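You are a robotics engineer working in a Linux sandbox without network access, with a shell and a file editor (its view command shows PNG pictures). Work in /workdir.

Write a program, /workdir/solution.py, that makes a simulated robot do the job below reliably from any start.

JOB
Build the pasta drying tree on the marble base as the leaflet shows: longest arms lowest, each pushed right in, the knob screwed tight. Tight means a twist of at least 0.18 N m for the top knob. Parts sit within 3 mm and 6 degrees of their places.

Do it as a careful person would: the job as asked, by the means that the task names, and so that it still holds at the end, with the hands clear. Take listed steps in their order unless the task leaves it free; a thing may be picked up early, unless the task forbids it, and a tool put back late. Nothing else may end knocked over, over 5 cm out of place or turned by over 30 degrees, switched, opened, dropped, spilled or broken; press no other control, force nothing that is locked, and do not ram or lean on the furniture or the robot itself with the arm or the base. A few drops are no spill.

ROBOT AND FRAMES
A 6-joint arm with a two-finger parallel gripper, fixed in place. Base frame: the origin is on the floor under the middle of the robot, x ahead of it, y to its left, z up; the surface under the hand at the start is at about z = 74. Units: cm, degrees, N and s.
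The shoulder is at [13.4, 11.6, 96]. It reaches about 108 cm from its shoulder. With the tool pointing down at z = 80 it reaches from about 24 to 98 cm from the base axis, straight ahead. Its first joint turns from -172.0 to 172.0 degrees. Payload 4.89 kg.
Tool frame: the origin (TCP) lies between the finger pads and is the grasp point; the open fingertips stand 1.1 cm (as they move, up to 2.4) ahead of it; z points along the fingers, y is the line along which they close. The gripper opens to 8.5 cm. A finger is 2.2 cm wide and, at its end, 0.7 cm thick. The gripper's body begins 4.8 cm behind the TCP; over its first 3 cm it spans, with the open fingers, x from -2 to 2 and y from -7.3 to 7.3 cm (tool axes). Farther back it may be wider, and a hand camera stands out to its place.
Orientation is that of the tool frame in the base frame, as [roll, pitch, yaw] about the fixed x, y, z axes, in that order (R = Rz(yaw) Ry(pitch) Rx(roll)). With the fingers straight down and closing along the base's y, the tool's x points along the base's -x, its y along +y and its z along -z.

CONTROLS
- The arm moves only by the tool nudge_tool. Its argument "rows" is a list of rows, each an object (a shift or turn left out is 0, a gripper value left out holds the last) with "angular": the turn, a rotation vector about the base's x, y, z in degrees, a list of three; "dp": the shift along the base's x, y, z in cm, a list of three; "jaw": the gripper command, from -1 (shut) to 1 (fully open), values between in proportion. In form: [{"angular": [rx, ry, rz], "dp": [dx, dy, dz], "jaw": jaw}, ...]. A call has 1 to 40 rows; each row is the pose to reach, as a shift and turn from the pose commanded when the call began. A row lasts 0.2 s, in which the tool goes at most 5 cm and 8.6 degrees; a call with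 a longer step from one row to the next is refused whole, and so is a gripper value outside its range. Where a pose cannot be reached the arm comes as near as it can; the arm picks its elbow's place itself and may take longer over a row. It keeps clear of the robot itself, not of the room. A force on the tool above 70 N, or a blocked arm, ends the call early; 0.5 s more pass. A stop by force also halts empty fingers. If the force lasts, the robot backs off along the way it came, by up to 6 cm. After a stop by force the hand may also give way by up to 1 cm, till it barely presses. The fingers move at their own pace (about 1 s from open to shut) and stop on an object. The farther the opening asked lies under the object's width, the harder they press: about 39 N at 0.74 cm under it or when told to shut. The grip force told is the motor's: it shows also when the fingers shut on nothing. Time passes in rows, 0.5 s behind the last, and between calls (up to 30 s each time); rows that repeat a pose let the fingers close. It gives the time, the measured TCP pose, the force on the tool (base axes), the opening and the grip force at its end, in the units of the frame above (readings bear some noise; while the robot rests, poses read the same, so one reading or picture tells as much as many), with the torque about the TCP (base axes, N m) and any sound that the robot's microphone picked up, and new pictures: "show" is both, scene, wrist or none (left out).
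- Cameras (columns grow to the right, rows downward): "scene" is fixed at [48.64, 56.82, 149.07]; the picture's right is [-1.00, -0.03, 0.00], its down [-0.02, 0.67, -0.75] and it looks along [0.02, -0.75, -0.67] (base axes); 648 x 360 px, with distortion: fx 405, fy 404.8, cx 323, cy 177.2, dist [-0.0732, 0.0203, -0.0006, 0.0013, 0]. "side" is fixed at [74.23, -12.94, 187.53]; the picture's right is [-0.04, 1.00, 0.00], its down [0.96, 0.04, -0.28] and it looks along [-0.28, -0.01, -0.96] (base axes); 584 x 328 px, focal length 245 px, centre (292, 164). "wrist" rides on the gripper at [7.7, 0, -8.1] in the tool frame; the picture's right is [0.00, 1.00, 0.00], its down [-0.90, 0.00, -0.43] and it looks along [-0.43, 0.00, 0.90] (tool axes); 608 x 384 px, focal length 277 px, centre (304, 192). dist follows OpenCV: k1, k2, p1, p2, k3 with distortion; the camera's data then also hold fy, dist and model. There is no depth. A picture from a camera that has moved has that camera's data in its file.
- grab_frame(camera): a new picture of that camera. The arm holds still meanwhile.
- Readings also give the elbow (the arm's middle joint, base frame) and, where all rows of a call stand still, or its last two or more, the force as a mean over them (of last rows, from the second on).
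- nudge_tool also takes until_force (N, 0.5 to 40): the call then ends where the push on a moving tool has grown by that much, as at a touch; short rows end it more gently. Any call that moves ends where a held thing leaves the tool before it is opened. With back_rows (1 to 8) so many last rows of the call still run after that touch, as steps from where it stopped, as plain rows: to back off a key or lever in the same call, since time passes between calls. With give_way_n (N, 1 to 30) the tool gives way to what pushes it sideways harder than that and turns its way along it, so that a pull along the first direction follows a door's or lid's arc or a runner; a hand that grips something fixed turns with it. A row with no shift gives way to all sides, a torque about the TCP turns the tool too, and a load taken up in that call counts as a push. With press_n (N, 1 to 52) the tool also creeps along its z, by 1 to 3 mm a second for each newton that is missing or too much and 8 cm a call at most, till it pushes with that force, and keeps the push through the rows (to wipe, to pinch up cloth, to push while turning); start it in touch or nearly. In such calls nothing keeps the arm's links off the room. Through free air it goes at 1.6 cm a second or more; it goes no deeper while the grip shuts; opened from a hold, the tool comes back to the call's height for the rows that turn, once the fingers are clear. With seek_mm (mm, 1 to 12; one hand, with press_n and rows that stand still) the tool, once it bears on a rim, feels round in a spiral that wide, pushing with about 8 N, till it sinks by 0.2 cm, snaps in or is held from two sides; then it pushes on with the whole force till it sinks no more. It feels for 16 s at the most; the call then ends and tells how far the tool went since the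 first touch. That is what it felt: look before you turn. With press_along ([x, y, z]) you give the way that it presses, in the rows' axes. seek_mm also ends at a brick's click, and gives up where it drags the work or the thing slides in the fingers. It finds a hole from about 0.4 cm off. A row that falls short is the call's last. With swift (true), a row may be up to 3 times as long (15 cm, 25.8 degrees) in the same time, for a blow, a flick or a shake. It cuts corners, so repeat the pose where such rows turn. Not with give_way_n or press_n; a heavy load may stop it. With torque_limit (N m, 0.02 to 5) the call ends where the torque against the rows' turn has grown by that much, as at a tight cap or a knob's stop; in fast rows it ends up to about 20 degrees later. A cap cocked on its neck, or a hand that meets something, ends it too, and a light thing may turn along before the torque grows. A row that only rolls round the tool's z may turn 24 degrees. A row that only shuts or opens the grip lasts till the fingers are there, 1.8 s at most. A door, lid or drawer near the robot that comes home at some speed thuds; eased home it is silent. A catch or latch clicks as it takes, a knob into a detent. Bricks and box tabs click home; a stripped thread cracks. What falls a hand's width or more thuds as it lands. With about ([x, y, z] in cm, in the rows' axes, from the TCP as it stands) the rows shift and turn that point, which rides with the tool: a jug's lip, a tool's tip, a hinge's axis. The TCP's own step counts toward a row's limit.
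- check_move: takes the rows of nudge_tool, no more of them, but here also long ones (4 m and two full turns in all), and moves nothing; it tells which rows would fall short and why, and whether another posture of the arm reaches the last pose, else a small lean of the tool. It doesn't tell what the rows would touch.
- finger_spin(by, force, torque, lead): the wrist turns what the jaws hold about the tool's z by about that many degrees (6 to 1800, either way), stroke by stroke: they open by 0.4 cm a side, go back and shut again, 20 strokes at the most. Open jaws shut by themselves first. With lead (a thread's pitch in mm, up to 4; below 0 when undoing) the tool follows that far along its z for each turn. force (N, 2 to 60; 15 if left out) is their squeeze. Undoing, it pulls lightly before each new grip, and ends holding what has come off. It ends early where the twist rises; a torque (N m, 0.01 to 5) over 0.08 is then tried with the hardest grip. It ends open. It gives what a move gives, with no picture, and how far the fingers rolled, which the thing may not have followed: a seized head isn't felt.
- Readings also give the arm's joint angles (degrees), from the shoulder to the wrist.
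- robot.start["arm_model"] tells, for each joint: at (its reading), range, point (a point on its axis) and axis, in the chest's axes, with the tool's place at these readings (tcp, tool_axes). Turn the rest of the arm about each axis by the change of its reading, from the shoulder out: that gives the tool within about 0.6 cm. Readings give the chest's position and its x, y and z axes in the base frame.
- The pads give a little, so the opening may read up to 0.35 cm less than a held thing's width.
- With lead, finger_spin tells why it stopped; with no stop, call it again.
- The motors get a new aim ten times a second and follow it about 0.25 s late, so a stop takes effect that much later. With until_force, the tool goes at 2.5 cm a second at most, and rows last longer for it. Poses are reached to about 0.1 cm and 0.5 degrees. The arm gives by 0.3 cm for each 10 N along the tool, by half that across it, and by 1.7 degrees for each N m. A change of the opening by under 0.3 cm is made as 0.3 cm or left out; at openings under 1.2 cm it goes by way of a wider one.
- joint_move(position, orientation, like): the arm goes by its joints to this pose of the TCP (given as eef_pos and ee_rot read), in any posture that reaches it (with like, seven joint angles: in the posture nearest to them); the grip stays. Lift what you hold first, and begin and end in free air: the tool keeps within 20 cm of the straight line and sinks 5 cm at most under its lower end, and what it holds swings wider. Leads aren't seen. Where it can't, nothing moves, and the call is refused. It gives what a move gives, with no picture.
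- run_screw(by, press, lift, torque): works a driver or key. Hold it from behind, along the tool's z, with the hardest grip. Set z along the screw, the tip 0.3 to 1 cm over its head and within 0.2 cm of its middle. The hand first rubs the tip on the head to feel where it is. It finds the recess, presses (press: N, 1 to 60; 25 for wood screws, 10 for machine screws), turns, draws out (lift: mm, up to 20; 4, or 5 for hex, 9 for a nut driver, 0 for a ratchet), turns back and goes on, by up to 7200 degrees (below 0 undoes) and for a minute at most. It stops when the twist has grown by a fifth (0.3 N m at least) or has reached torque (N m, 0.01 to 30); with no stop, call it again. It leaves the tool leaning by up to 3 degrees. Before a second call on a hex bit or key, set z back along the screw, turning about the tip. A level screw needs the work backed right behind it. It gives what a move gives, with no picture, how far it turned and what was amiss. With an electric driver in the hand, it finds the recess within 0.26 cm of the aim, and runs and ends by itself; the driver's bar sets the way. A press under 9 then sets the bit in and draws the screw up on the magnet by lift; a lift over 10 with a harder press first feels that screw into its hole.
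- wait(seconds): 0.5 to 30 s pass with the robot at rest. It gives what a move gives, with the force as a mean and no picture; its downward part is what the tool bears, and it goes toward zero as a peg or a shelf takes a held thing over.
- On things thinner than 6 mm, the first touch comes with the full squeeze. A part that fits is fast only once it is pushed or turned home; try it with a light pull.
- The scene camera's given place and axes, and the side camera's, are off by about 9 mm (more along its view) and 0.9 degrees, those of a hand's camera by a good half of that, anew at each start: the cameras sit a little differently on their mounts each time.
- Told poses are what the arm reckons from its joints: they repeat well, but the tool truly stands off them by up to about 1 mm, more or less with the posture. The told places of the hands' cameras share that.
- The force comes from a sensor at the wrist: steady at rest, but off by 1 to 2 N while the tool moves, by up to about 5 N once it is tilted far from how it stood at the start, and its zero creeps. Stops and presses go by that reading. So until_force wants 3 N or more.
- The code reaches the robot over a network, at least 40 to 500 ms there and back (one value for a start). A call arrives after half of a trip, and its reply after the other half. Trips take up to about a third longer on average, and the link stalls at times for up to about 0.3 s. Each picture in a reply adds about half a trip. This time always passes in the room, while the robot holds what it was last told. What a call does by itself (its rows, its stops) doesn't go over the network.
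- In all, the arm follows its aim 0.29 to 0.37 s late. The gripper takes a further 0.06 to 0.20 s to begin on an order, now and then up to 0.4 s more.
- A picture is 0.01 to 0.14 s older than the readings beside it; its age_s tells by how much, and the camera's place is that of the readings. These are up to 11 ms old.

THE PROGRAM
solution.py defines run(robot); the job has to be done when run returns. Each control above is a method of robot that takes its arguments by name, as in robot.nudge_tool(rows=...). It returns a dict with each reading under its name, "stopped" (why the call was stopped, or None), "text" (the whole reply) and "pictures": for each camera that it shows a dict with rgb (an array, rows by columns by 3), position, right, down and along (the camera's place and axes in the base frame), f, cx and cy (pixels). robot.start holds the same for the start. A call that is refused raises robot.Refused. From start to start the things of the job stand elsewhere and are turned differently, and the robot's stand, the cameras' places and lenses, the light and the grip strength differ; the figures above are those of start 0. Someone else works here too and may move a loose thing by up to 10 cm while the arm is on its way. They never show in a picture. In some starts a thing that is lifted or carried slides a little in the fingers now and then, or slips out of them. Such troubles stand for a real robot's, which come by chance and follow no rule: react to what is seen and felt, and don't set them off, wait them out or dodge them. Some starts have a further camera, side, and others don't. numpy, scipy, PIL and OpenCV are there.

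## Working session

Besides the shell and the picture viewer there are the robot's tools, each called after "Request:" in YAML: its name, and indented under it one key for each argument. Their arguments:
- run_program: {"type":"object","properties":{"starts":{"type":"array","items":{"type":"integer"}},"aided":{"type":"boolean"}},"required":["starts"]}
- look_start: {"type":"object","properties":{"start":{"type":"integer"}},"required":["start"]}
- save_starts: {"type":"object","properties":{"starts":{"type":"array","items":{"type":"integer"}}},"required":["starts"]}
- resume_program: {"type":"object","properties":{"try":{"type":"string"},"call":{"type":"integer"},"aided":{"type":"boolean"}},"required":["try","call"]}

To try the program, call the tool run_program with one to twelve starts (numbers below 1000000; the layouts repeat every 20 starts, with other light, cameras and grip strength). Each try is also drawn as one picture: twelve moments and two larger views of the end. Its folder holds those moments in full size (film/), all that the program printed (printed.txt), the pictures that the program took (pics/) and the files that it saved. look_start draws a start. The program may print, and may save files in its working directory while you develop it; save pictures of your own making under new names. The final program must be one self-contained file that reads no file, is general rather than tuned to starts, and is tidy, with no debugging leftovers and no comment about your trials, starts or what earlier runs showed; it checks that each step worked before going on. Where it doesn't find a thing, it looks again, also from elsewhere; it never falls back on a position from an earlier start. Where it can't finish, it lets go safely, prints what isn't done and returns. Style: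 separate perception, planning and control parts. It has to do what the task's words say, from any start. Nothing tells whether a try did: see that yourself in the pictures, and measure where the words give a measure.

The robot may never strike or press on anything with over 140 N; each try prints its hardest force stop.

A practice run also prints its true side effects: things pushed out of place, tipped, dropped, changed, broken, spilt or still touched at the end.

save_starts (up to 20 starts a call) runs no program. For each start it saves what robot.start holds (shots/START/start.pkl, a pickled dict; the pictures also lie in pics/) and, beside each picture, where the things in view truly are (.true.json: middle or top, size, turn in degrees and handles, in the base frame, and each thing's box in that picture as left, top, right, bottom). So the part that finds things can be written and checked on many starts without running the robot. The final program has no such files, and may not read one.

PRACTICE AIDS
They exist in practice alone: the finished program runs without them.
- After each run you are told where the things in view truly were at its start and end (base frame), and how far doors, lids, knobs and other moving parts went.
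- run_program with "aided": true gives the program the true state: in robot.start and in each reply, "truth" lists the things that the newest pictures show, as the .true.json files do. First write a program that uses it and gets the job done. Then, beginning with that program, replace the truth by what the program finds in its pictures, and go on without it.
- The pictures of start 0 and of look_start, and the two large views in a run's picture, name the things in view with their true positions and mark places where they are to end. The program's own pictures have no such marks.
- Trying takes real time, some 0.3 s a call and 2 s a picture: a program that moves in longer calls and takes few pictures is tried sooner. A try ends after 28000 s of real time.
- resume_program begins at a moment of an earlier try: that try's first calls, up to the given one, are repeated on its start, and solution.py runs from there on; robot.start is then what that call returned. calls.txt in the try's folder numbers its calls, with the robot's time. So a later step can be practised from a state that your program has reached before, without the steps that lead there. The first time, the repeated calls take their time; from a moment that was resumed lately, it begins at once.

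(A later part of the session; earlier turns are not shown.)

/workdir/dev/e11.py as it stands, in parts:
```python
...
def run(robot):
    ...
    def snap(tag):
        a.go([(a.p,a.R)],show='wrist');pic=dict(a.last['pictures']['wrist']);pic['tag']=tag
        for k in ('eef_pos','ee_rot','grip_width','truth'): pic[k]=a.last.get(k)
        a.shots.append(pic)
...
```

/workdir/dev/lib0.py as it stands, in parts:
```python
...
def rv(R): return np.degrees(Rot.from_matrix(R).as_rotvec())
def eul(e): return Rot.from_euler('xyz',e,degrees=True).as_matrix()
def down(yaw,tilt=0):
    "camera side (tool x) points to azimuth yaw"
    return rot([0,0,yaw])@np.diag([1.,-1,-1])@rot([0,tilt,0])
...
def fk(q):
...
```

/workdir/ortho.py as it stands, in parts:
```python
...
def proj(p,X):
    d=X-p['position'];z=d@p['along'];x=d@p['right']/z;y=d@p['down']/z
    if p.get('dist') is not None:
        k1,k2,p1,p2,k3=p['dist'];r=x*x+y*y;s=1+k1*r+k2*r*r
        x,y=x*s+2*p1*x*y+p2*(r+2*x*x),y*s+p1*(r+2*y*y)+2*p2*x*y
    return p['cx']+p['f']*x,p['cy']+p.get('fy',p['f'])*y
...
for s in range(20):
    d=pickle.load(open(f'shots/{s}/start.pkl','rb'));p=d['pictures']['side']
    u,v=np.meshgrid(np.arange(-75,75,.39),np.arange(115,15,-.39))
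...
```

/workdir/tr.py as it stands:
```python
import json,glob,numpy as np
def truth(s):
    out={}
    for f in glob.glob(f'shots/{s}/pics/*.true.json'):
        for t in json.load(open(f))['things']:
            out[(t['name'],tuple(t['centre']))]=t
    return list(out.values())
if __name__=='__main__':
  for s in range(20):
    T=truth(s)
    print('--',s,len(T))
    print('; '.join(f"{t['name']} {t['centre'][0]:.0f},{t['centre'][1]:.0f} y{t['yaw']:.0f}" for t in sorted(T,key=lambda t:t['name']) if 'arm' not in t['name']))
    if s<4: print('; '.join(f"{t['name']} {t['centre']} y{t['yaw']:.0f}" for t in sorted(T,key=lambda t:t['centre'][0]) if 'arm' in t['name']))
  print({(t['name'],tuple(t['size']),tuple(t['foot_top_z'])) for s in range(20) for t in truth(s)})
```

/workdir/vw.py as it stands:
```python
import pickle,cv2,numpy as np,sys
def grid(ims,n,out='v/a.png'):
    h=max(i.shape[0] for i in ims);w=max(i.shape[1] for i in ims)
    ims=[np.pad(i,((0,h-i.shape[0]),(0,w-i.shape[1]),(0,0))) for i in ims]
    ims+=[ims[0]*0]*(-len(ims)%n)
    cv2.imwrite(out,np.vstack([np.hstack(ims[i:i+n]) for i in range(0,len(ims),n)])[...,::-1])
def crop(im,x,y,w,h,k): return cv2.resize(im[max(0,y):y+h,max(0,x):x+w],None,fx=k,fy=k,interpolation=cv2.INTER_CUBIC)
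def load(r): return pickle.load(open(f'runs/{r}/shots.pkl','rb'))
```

View /workdir/v/a.png

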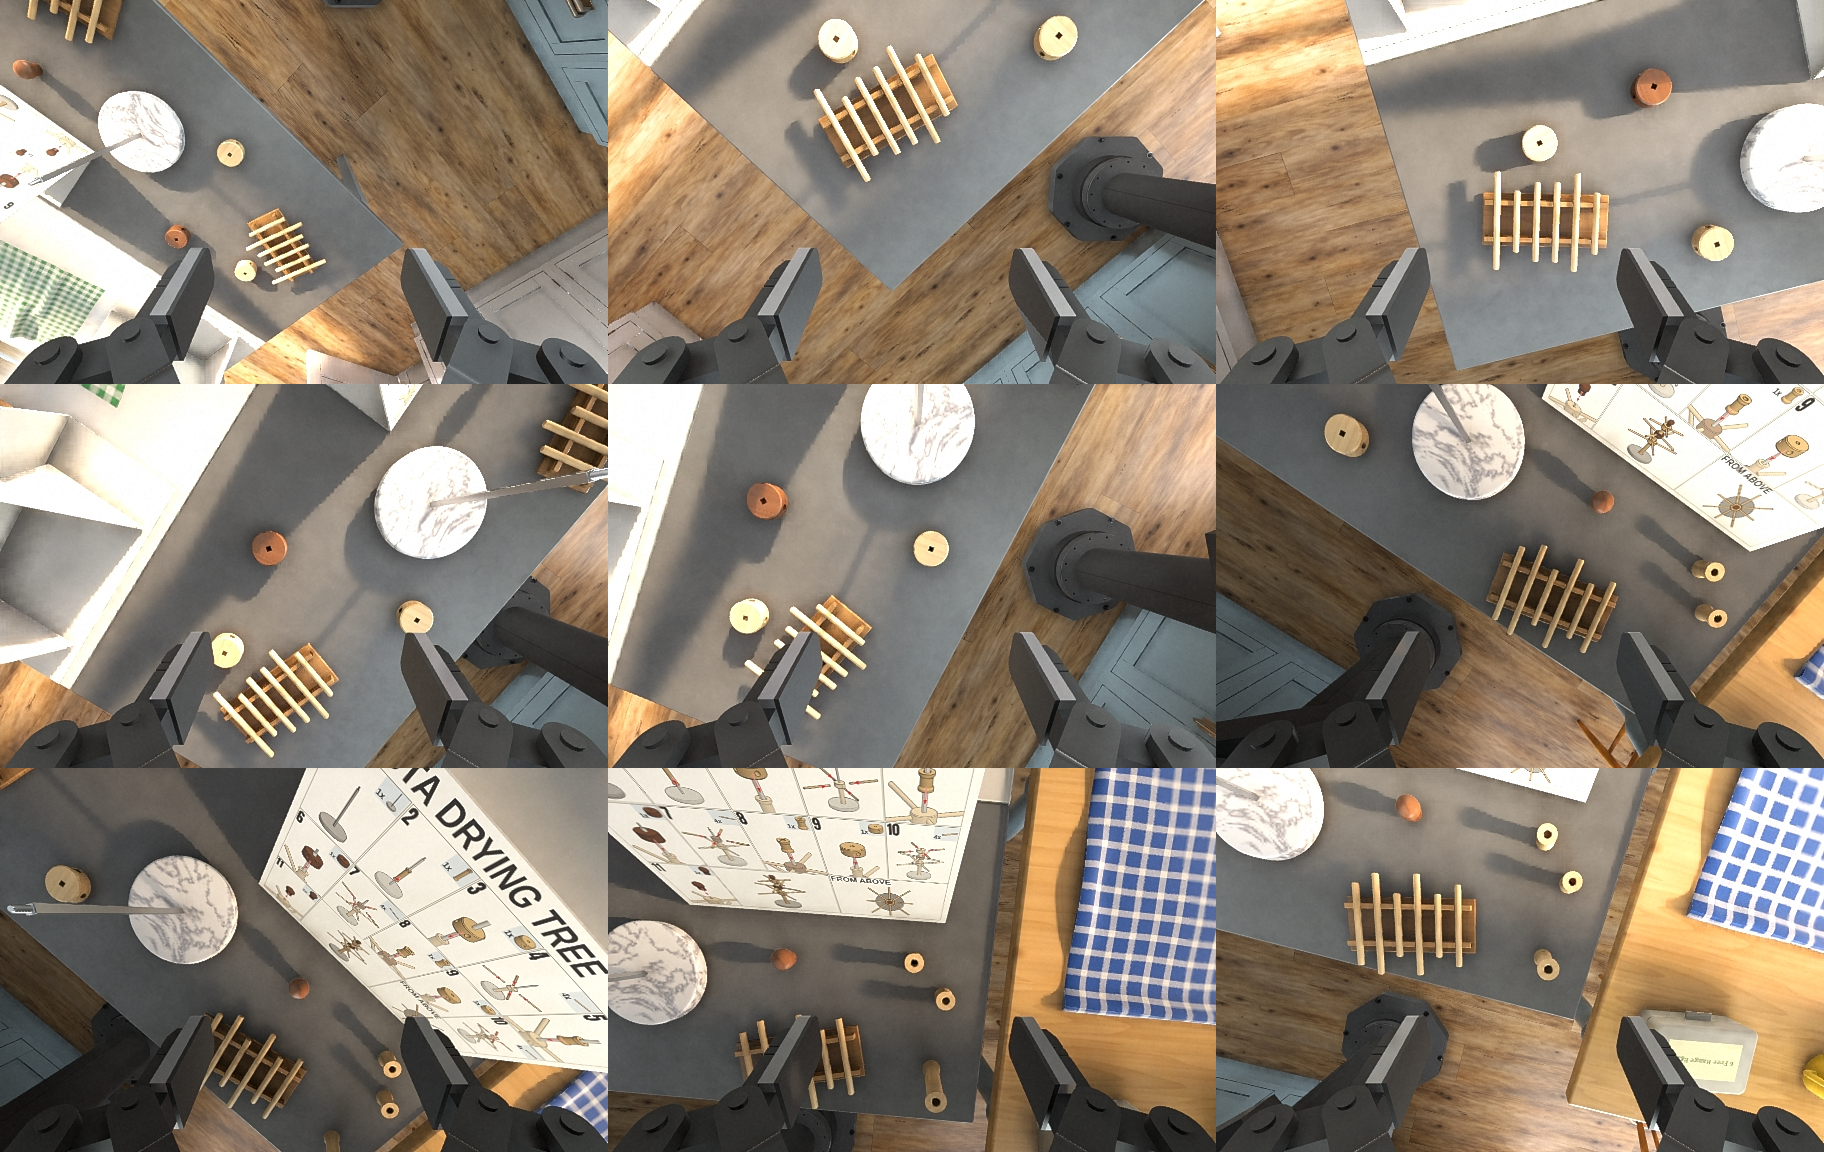

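View /workdir/v/b.png

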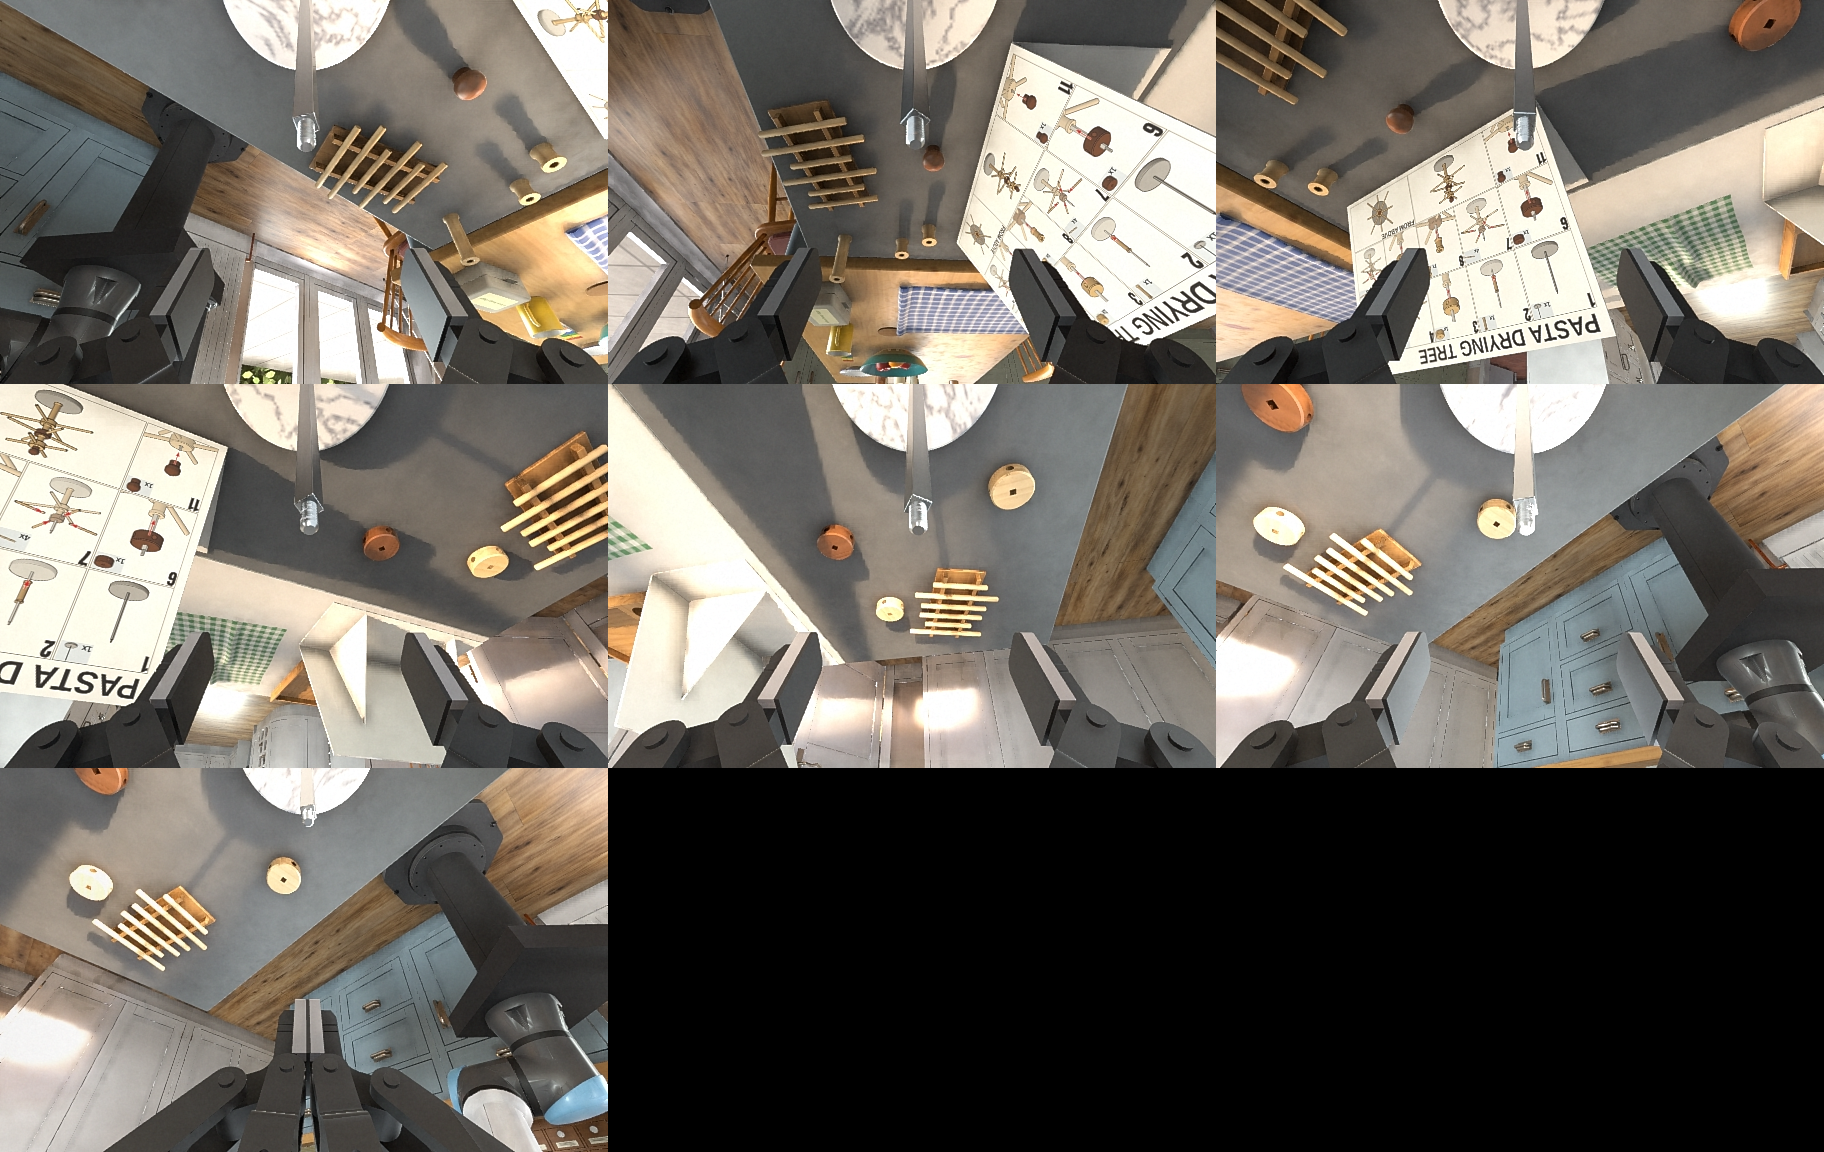

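```bash
cd /workdir && cat > ortho2.py <<'E'
from vw import *
from tr import truth
def proj(p,X):
    d=X-p['position'];z=d@p['along'];x=d@p['right']/z;y=d@p['down']/z
    if p.get('dist') is not None:
        k1,k2,p1,p2,k3=p['dist'];r=x*x+y*y;s=1+k1*r+k2*r*r
        x,y=x*s+2*p1*x*y+p2*(r+2*x*x),y*s+p1*(r+2*y*y)+2*p2*x*y
    return p['cx']+p['f']*x,p['cy']+p.get('fy',p['f'])*y
ims=[]
for s in range(20):
    d=pickle.load(open(f'shots/{s}/start.pkl','rb'));p=d['pictures']['scene']
    u,v=np.meshgrid(np.arange(-80,80,.45),np.arange(115,15,-.45))
    e1=np.array([-.707,-.707,0]);e2=np.array([.707,-.707,0])
    X=u[...,None]*e1+v[...,None]*e2+[0,0,74]
    a,b=proj(p,X);im=cv2.remap(p['rgb'],a.astype('f4'),b.astype('f4'),cv2.INTER_LINEAR)
    cv2.putText(im,str(s),(5,20),0,.7,(255,0,0),2);ims.append(im)
    b=[t for t in truth(s) if 'base' in t['name']][0]
    c=np.array(b['centre']);az=np.degrees(np.arctan2(c[1],c[0]-6))
    print(s,'base',c[:2],'r %.1f'%np.hypot(c[0]-6,c[1]),'az %.0f'%az,'rod rel %.0f'%((b['yaw']+45-az+45)%90-45),'hand',d['eef_pos'],d['ee_rot'],list(d['pictures']),np.round(p['position']))
grid(ims,5)
E
python ortho2.py
```

```text
0 base [ 57.3 -23.8] r 56.6 az -25 rod rel 24 hand [51.32, -13.09, 107.43] [-180.0, 0.0, 180.0] ['scene', 'wrist', 'side'] [ 49.  57. 149.]
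1 base [ 65.1 -32.1] r 67.3 az -29 rod rel 43 hand [64.07, 5.59, 104.18] [-180.0, 0.0, -179.9] ['scene', 'wrist', 'side'] [-26. -69. 141.]
2 base [ 71.6 -30.3] r 72.3 az -25 rod rel 25 hand [59.16, -17.37, 100.07] [180.0, 0.0, -179.9] ['scene', 'wrist', 'side'] [-12. -51. 146.]
3 base [ 56.2 -53.2] r 73.1 az -47 rod rel -33 hand [50.32, -18.58, 102.36] [-179.9, -0.1, -179.9] ['scene', 'wrist', 'side'] [-59. -85. 163.]
4 base [ 49.9 -26.9] r 51.5 az -31 rod rel 43 hand [28.83, -55.65, 99.62] [-180.0, 0.0, -179.9] ['scene', 'wrist', 'side'] [-59. -54. 172.]
5 base [ 61.9 -34.2] r 65.5 az -31 rod rel 20 hand [49.7, -3.59, 103.26] [180.0, 0.0, -179.9] ['scene', 'wrist', 'side'] [  8. -28. 175.]
6 base [ 49.3 -45.4] r 62.7 az -46 rod rel -40 hand [55.9, -4.25, 105.58] [-180.0, 0.0, -180.0] ['scene', 'wrist', 'side'] [-24. -85. 154.]
7 base [ 49.6 -38.1] r 57.9 az -41 rod rel 29 hand [22.22, -52.19, 107.89] [180.0, 0.0, 180.0] ['scene', 'wrist', 'side'] [ 85. -96. 160.]
8 base [ 49.8 -35.8] r 56.6 az -39 rod rel 26 hand [37.67, -45.29, 106.2] [179.9, -0.1, 179.9] ['scene', 'wrist', 'side'] [ 75.  48. 148.]
9 base [ 59.6 -39.4] r 66.5 az -36 rod rel 25 hand [41.18, -18.6, 101.48] [180.0, 0.0, 180.0] ['scene', 'wrist', 'side'] [-63. -65. 163.]
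10 base [ 52.4 -46.9] r 66.0 az -45 rod rel -29 hand [25.01, -55.26, 108.96] [180.0, 0.0, -180.0] ['scene', 'wrist', 'side'] [ 76.  79. 209.]
11 base [ 65.7 -29.8] r 66.7 az -27 rod rel 28 hand [55.52, -3.78, 106.94] [-180.0, 0.0, 180.0] ['scene', 'wrist', 'side'] [-32. -79. 165.]
12 base [ 59.2 -33.1] r 62.7 az -32 rod rel 32 hand [62.05, 7.27, 104.36] [180.0, 0.0, 180.0] ['scene', 'wrist', 'side'] [ -1. -45. 170.]
13 base [ 55.6 -48. ] r 69.0 az -44 rod rel 38 hand [23.43, -46.8, 106.6] [-180.0, 0.0, 180.0] ['scene', 'wrist', 'side'] [ 47.  36. 142.]
14 base [ 60.6 -26.7] r 60.8 az -26 rod rel -36 hand [43.88, -17.55, 107.02] [-179.9, 0.1, -179.9] ['scene', 'wrist', 'side'] [  1. -58. 167.]
15 base [ 65.5 -31.3] r 67.2 az -28 rod rel -40 hand [56.04, -0.6, 103.44] [-180.0, 0.0, 180.0] ['scene', 'wrist', 'side'] [-31. -38. 157.]
16 base [ 61.5 -44.4] r 71.1 az -39 rod rel 41 hand [28.95, -44.86, 109.12] [-180.0, 0.0, -179.9] ['scene', 'wrist', 'side'] [ 68. 105. 178.]
17 base [ 58.2 -26.1] r 58.4 az -27 rod rel 30 hand [51.72, 2.04, 100.07] [-180.0, 0.0, -179.9] ['scene', 'wrist', 'side'] [-51. -39. 180.]
18 base [ 55. -42.] r 64.5 az -41 rod rel 35 hand [43.77, -6.63, 105.03] [-180.0, 0.1, -180.0] ['scene', 'wrist', 'side'] [-35. -34. 147.]
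19 base [ 60.3 -32.8] r 63.4 az -31 rod rel 33 hand [44.89, -28.2, 106.31] [179.9, 0.0, 179.9] ['scene', 'wrist', 'side'] [ 86.  32. 157.]
```

View /workdir/v/a.png

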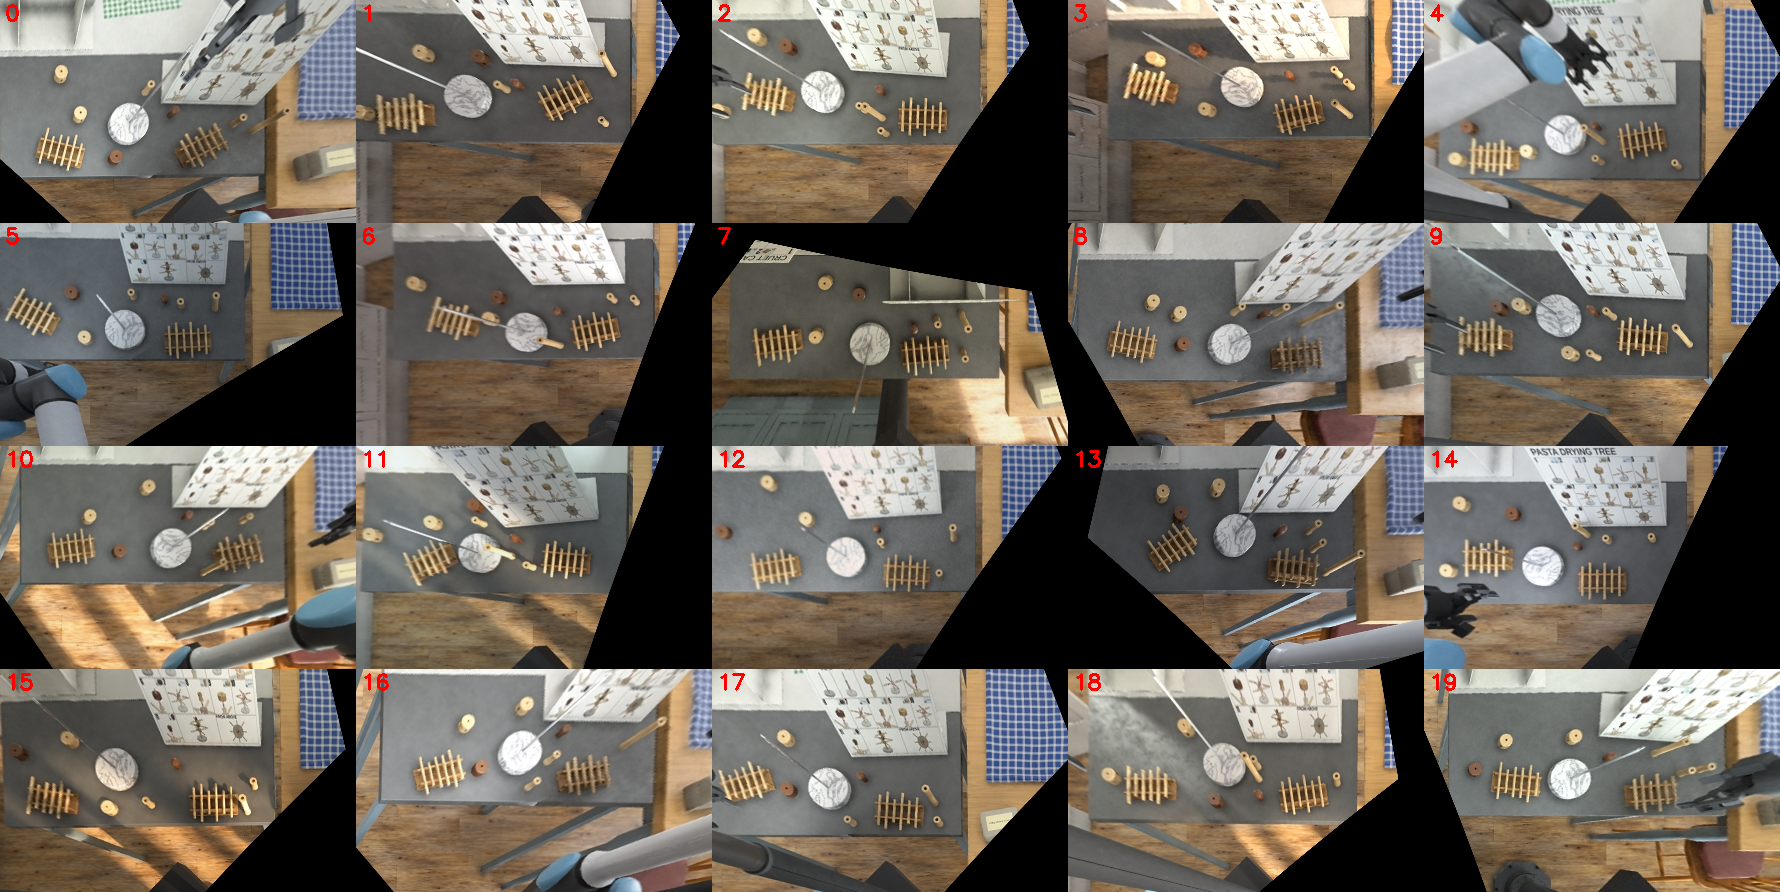

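```bash
cd /workdir && python -c "
import sys;sys.path.insert(0,'dev')
from lib0 import *
from vw import *
from tr import truth
np.set_printoptions(precision=5)
S=load('013_start3')
for s in S[1:12:2]:
    R=eul(s['ee_rot']);C=np.c_[s['right'],s['down'],s['along']]
    print(s['position'],s['right'],s['eef_pos'],s['ee_rot'],s['f'],s['cx'],s['cy'],s['age_s']); print('   ',R.T@(s['position']-np.array(s['eef_pos'])),rv(R.T@C@CAM_R.T))
for s in range(20):
    d=pickle.load(open(f'shots/{s}/start.pkl','rb'));p=d['pictures']['scene'];w=d['pictures']['wrist']
    aim=p['position']+p['along']*(78-p['position'][2])/p['along'][2]
    b=np.array([t for t in truth(s) if 'base' in t['name']][0]['centre'])
    R=eul(d['ee_rot']);C=np.c_[w['right'],w['down'],w['along']]
    print(s,np.round(aim-b,0)[:2],w['f'],w['rgb'].shape,w.get('dist'),R.T@(w['position']-np.array(d['eef_pos'])),np.round(rv(R.T@C@CAM_R.T),2))
print(d.keys());print(d['text'][:3000])
"; cat runs/013_start3/calls.txt | head -20
```

```text
[ 81.6  -18.67 120.01] [-1.      0.0007 -0.0036] [81.63, -13.49, 110.12] [-179.8, -15.7, -90.1] 276.9 304.0 192.0 0.035
    [ 7.66302 -0.00738 -8.11932] [ 0.01667 -0.05294  0.00306]
[ 76.06 -52.66 119.97] [-0.9852  0.1714 -0.0016] [76.96, -47.53, 110.12] [-179.9, -15.4, -99.9] 276.9 304.0 192.0 0.019
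    [ 7.63707 -0.00956 -8.11323] [-0.00172 -0.05422 -0.00556]
[ 41.52 -58.76 120.01] [-0.1764 -0.9843 -0.0016] [36.38, -57.87, 110.14] [-180.0, -15.5, -10.2] 276.9 304.0 192.0 0.041
    [ 7.6643  -0.03428 -8.11702] [ 0.09888  0.05816 -0.01325]
[ 32.86 -89.81 119.75] [-0.6402 -0.7682  0.0001] [29.52, -87.06, 109.44] [179.9, -20.7, -39.8] 276.9 304.0 192.0 0.021
    [ 7.6914  -0.01102 -8.1152 ] [ 0.09111 -0.07265  0.00211]
[ 60.96 -53.81 108.89] [-0.1195 -0.9928 -0.002 ] [50.89, -52.62, 104.15] [180.0, 21.4, -6.8] 276.9 304.0 192.0 0.038
    [ 7.71145 -0.0107  -8.11308] [0.1315  0.00586 0.01423]
[ 55.07 -48.51 108.9 ] [0.9735 0.2291 0.0032] [57.39, -58.38, 104.14] [179.8, 21.4, 103.2] 276.9 304.0 192.0 0.037
    [ 7.70316  0.0235  -8.13128] [0.01669 0.01898 0.02954]
0 [-6.  1.] 276.9 (384, 608, 3) None [ 7.66 -0.02 -8.09] [ 0.06 -0.   -0.04]
1 [-13. -11.] 276.9 (384, 608, 3) None [ 7.64999  0.01335 -8.12   ] [ 0.   -0.03  0.  ]
2 [-12.  -6.] 276.9 (384, 608, 3) None [ 7.69995  0.03344 -8.12   ] [-0.1  -0.01  0.04]
3 [ 1. -1.] 276.9 (384, 608, 3) None [ 7.71406  0.05927 -8.11666] [-0.07  0.01  0.04]
4 [-2. -6.] 276.9 (384, 608, 3) None [ 7.68002 -0.0066  -8.13   ] [-0.04 -0.04 -0.04]
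5 [ 2. -7.] 276.9 (384, 608, 3) None [ 7.65999  0.01337 -8.08   ] [0.06 0.06 0.05]
6 [ 0. -6.] 276.9 (384, 608, 3) None [ 7.69 -0.01 -8.09] [ 0.04 -0.02  0.01]
7 [-8.  6.] 276.9 (384, 608, 3) None [ 7.69  0.01 -8.12] [ 0.04  0.05 -0.  ]
8 [4. 6.] 276.9 (384, 608, 3) None [ 7.66411 -0.03917 -8.12672] [ 0.    0.01 -0.06]
9 [-5.  0.] 276.9 (384, 608, 3) None [ 7.68 -0.03 -8.09] [ 0.02 -0.06  0.01]
10 [1. 3.] 276.9 (384, 608, 3) None [ 7.68 -0.03 -8.11] [-0.03  0.06 -0.01]
11 [-5. -6.] 276.9 (384, 608, 3) None [ 7.71 -0.   -8.1 ] [0.07 0.06 0.01]
12 [5. 1.] 276.9 (384, 608, 3) None [ 7.69  0.03 -8.11] [ 0.02  0.06 -0.03]
13 [-5. -2.] 276.9 (384, 608, 3) None [ 7.7   0.01 -8.11] [-0.03  0.12  0.1 ]
14 [-1. -8.] 276.9 (384, 608, 3) None [ 7.64573  0.04919 -8.12345] [ 0.01  0.06 -0.04]
15 [-8. -5.] 276.9 (384, 608, 3) None [ 7.69 -0.03 -8.13] [-0.05  0.1  -0.1 ]
16 [-7. -2.] 276.9 (384, 608, 3) None [ 7.72999  0.01349 -8.15   ] [-0.03  0.03 -0.08]
17 [-8. -8.] 276.9 (384, 608, 3) None [ 7.70992  0.05346 -8.11   ] [ 0.04 -0.01  0.02]
18 [-5.  1.] 276.9 (384, 608, 3) None [ 7.71585 -0.      -8.11348] [ 0.03  0.09 -0.03]
19 [-4. -1.] 276.9 (384, 608, 3) None [ 7.67997 -0.00923 -8.12003] [-0.13 -0.   -0.04]
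dict_keys(['stopped', 'text', 'time_s', 'eef_pos', 'ee_rot', 'force', 'torque', 'grip_width', 'grasp_force', 'joint angles', 'elbow', 'chest position', 'chest axes', 'pictures', 'arm_model'])
time_s: 0.0
eef_pos: [44.89, -28.2, 106.31]
ee_rot: [179.9, 0.0, 179.9]
force: [0.0, 0.0, 0.0]
torque: [0.0, 0.0, 0.0]
grip_width: 8.53
grasp_force: 0.1
joint angles: [-52.2, -3.0, 0.0, 104.7, 101.6, 89.9, -52.1]
elbow: [5.2, 2.2, 138.41]
chest position: [0.01, 0.0, 96.0]
chest axes: [[1.0, 0.0, 0.0], [0.0, 1.0, 0.0], [0.0, 0.0, 1.0]]
1 1.9 s nudge_tool
2 2.9 s nudge_tool
3 6.6 s nudge_tool
4 7.5 s nudge_tool
5 9.4 s nudge_tool
6 10.4 s nudge_tool
7 11.3 s nudge_tool
8 12.4 s nudge_tool
9 14.7 s nudge_tool
10 15.7 s nudge_tool
11 17.7 s nudge_tool
12 18.7 s nudge_tool
13 23.4 s nudge_tool
14 28.0 s nudge_tool
15 28.9 s nudge_tool
16 31.0 s nudge_tool
17 31.9 s nudge_tool
18 35.0 s nudge_tool
19 36.8 s nudge_tool
20 37.8 s nudge_tool
```

```bash
mkdir -p /workdir/src && cd /workdir && cat > src/a0_base.py <<'E'
"""Builds the pasta drying tree on its marble base.

The hand camera surveys the table. Then, in the leaflet's order, each part is looked at again,
gripped, measured in the hand against the rod or its socket, and put in under a force limit.
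Sections: geometry, things, perception, planning, control, job. Units: cm, degrees, N.
"""
from dataclasses import dataclass
from itertools import product

import cv2
import numpy as np
from scipy.optimize import least_squares
from scipy.spatial.transform import Rotation


class Trouble(Exception):
    """A step did not work."""


# ======================================================================================
# Geometry. A pose is a 4 x 4 matrix.
# ======================================================================================

UP = np.array([0.0, 0.0, 1.0])


def unit(v):
    return np.asarray(v, float) / np.linalg.norm(v, axis=-1, keepdims=True)


def heading(degrees):
    """The level unit vector with this azimuth."""
    a = np.radians(degrees)
    return np.stack([np.cos(a), np.sin(a), np.zeros_like(a)], -1)


def azimuth(v):
    return np.degrees(np.arctan2(v[1], v[0]))


def wrap(angle, period=360.0):
    return (angle + period / 2) % period - period / 2


def turn(*vector):
    """The rotation matrix of a rotation vector."""
    return Rotation.from_rotvec(vector, degrees=True).as_matrix()


def turn_vector(matrix):
    return Rotation.from_matrix(matrix).as_rotvec(degrees=True)


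def pose(position=(0, 0, 0), rotation=np.eye(3)):
    result = np.eye(4)
    result[:3, :3], result[:3, 3] = rotation, position
    return result


def inverse(frame):
    return pose(-frame[:3, :3].T @ frame[:3, 3], frame[:3, :3].T)


def place(frame, points):
    """Points given in the frame, in the frame's parent."""
    return np.asarray(points) @ frame[:3, :3].T + frame[:3, 3]


def shifted(frame, shift):
    return pose(frame[:3, 3] + shift, frame[:3, :3])


def nudged(frame, change):
    """The frame shifted by change[:3] and turned by change[3:], both in its own axes."""
    return frame @ pose(change[:3], turn(*change[3:]))


def offset(frame, other):
    """The change that nudges the frame onto the other."""
    step = inverse(frame) @ other
    return np.r_[step[:3, 3], turn_vector(step[:3, :3])]


def upright(position, yaw=0.0):
    return pose(position, turn(0, 0, yaw))


def lying(position, yaw):
    """A frame whose z is level at this azimuth and whose x points up."""
    return pose(position, np.c_[UP, np.cross(heading(yaw), UP), heading(yaw)])


def leaning(yaw, tilt):
    """Tool axes with the camera side toward yaw and the fingers tilted that way from straight down."""
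    return turn(0, 0, yaw) @ np.diag([1.0, -1.0, -1.0]) @ turn(0, tilt, 0)


def box_corners(*spans):
    return np.array(list(product(*spans)), float)

E
cat > src/a1_things.py <<'E'

# ======================================================================================
# Things: the robot's hand and the parts of the kit.
# ======================================================================================

TABLE = 74.0
WIDEST = 8.53
CAMERA_MOUNT = pose([7.69, 0.0, -8.11], turn(0, -25.5, 0) @ turn(0, 0, 90))


def fingertip(opening):
    """How far the fingertips stand ahead of the TCP."""
    return 1.1 + np.sqrt(5.7 ** 2 - (opening / 2 - 0.6) ** 2) - 4.37

E
cat > src/a3_plan.py <<'E'

# ======================================================================================
# Planning: kinematics, clearances, routes and grasps.
# ======================================================================================

SHOULDER = np.array([6.0, 0.0, 96.0])
UPPER_ARM, FOREARM, SIDE_STEP, WRIST_STEP, HAND_LENGTH = 42.5, 39.2, 13.4, 10.0, 24.21
# Narrower than the joints' own ranges where the arm would stretch out or meet itself.
JOINT_LOW = np.array([-165.0, -60.0, 8.0, -62.0, 18.0, -171.0])
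JOINT_HIGH = np.array([165.0, 108.0, 152.0, 265.0, 142.0, 171.0])


def dot(a, b):
    return np.sum(a * b, -1)


def forward(joints):
    """For rows of six joint angles: the tool poses, and the corners of the arm from shoulder to wrist."""
    _, lift, bend, pitch, swing, roll = np.radians(joints).T[..., None]
    out = heading(joints[:, 0])
    side = np.cross(UP, out)
    elbow = SHOULDER + UPPER_ARM * (np.sin(lift) * out + np.cos(lift) * UP)
    forearm_end = elbow + FOREARM * (np.sin(lift + bend) * out + np.cos(lift + bend) * UP)
    slope = lift + bend - pitch
    ahead = np.cos(slope) * out - np.sin(slope) * UP
    wrist = forearm_end + SIDE_STEP * side + WRIST_STEP * ahead
    z = np.cross(side, ahead) * np.sin(swing) + side * np.cos(swing)
    x = -ahead * np.cos(roll) - np.cross(z, ahead) * np.sin(roll)
    poses = np.tile(np.eye(4), (len(joints), 1, 1))
    poses[:, :3] = np.stack([x, np.cross(z, x), z, wrist + HAND_LENGTH * z], -1)
    corners = [SHOULDER + SIDE_STEP * side, elbow + SIDE_STEP * side, elbow, forearm_end,
               forearm_end + SIDE_STEP * side, wrist]
    return poses, np.stack(corners, 1)


def joints_for(poses):
    """Joint angles, elbow up, for each tool pose; NaN where it is too far or too near."""
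    poses = np.asarray(poses)
    x, z = poses[:, :3, 0], poses[:, :3, 2]
    wrist = poses[:, :3, 3] - HAND_LENGTH * z - SHOULDER
    with np.errstate(invalid="ignore"):
        base = np.arctan2(wrist[:, 1], wrist[:, 0]) - np.arcsin(SIDE_STEP / np.hypot(*wrist[:, :2].T))
        out = heading(np.degrees(base))
        swing = np.arccos(dot(z, np.cross(UP, out)))
        slope = np.arctan2(-dot(z, out), -z[:, 2])
        ahead = np.cos(slope)[:, None] * out - np.sin(slope)[:, None] * UP
        end = wrist - WRIST_STEP * ahead
        reach, height = dot(end, out), end[:, 2]
        bend = np.arccos((reach ** 2 + height ** 2 - UPPER_ARM ** 2 - FOREARM ** 2) / (2 * UPPER_ARM * FOREARM))
    lift = np.arctan2(reach, height) - np.arctan2(FOREARM * np.sin(bend), UPPER_ARM + FOREARM * np.cos(bend))
    roll = np.arctan2(-dot(x, np.cross(z, ahead)), -dot(x, ahead))
    return np.degrees(np.stack([base, lift, bend, lift + bend - slope, swing, roll], -1))


def joint_room(joints):
    """Degrees to the nearest joint limit; below 0 outside of them or out of reach."""
    return np.nan_to_num(np.minimum(joints - JOINT_LOW, JOINT_HIGH - joints).min(-1), nan=-99.0)

E
cat > t_kin.py <<'E'
exec(open('src/a0_base.py').read()+open('src/a1_things.py').read()+open('src/a3_plan.py').read())
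import sys;sys.path.insert(0,'dev');import lib0
print(CAMERA_MOUNT[:3,:3]-lib0.CAM_R)
q=np.random.default_rng(0).uniform(JOINT_LOW,JOINT_HIGH,(5,6))
P,C=forward(q)
for i in range(5): print(P[i,:3,3]-lib0.fk(q[i])[0],np.abs(P[i,:3,:3]-lib0.fk(q[i])[1]).max())
print(q-joints_for(P))
E
python t_kin.py
```

```text
[[ 0.  0. -0.]
 [ 0.  0.  0.]
 [ 0. -0. -0.]]
[0. 0. 0.] 1.1102230246251565e-16
[0. 0. 0.] 0.0
[0. 0. 0.] 1.1102230246251565e-16
[ 0.  0. -0.] 1.1102230246251565e-16
[0. 0. 0.] 0.0
[[-45.943  -6.52   -4.1    -6.49   39.522 -24.258]
 [  0.      0.     -0.      0.     -0.      0.   ]
 [360.      0.     -0.     -0.     -0.      0.   ]
 [  0.      0.     -0.     -0.      0.      0.   ]
 [ -0.     -0.      0.      0.     -0.      0.   ]]
```

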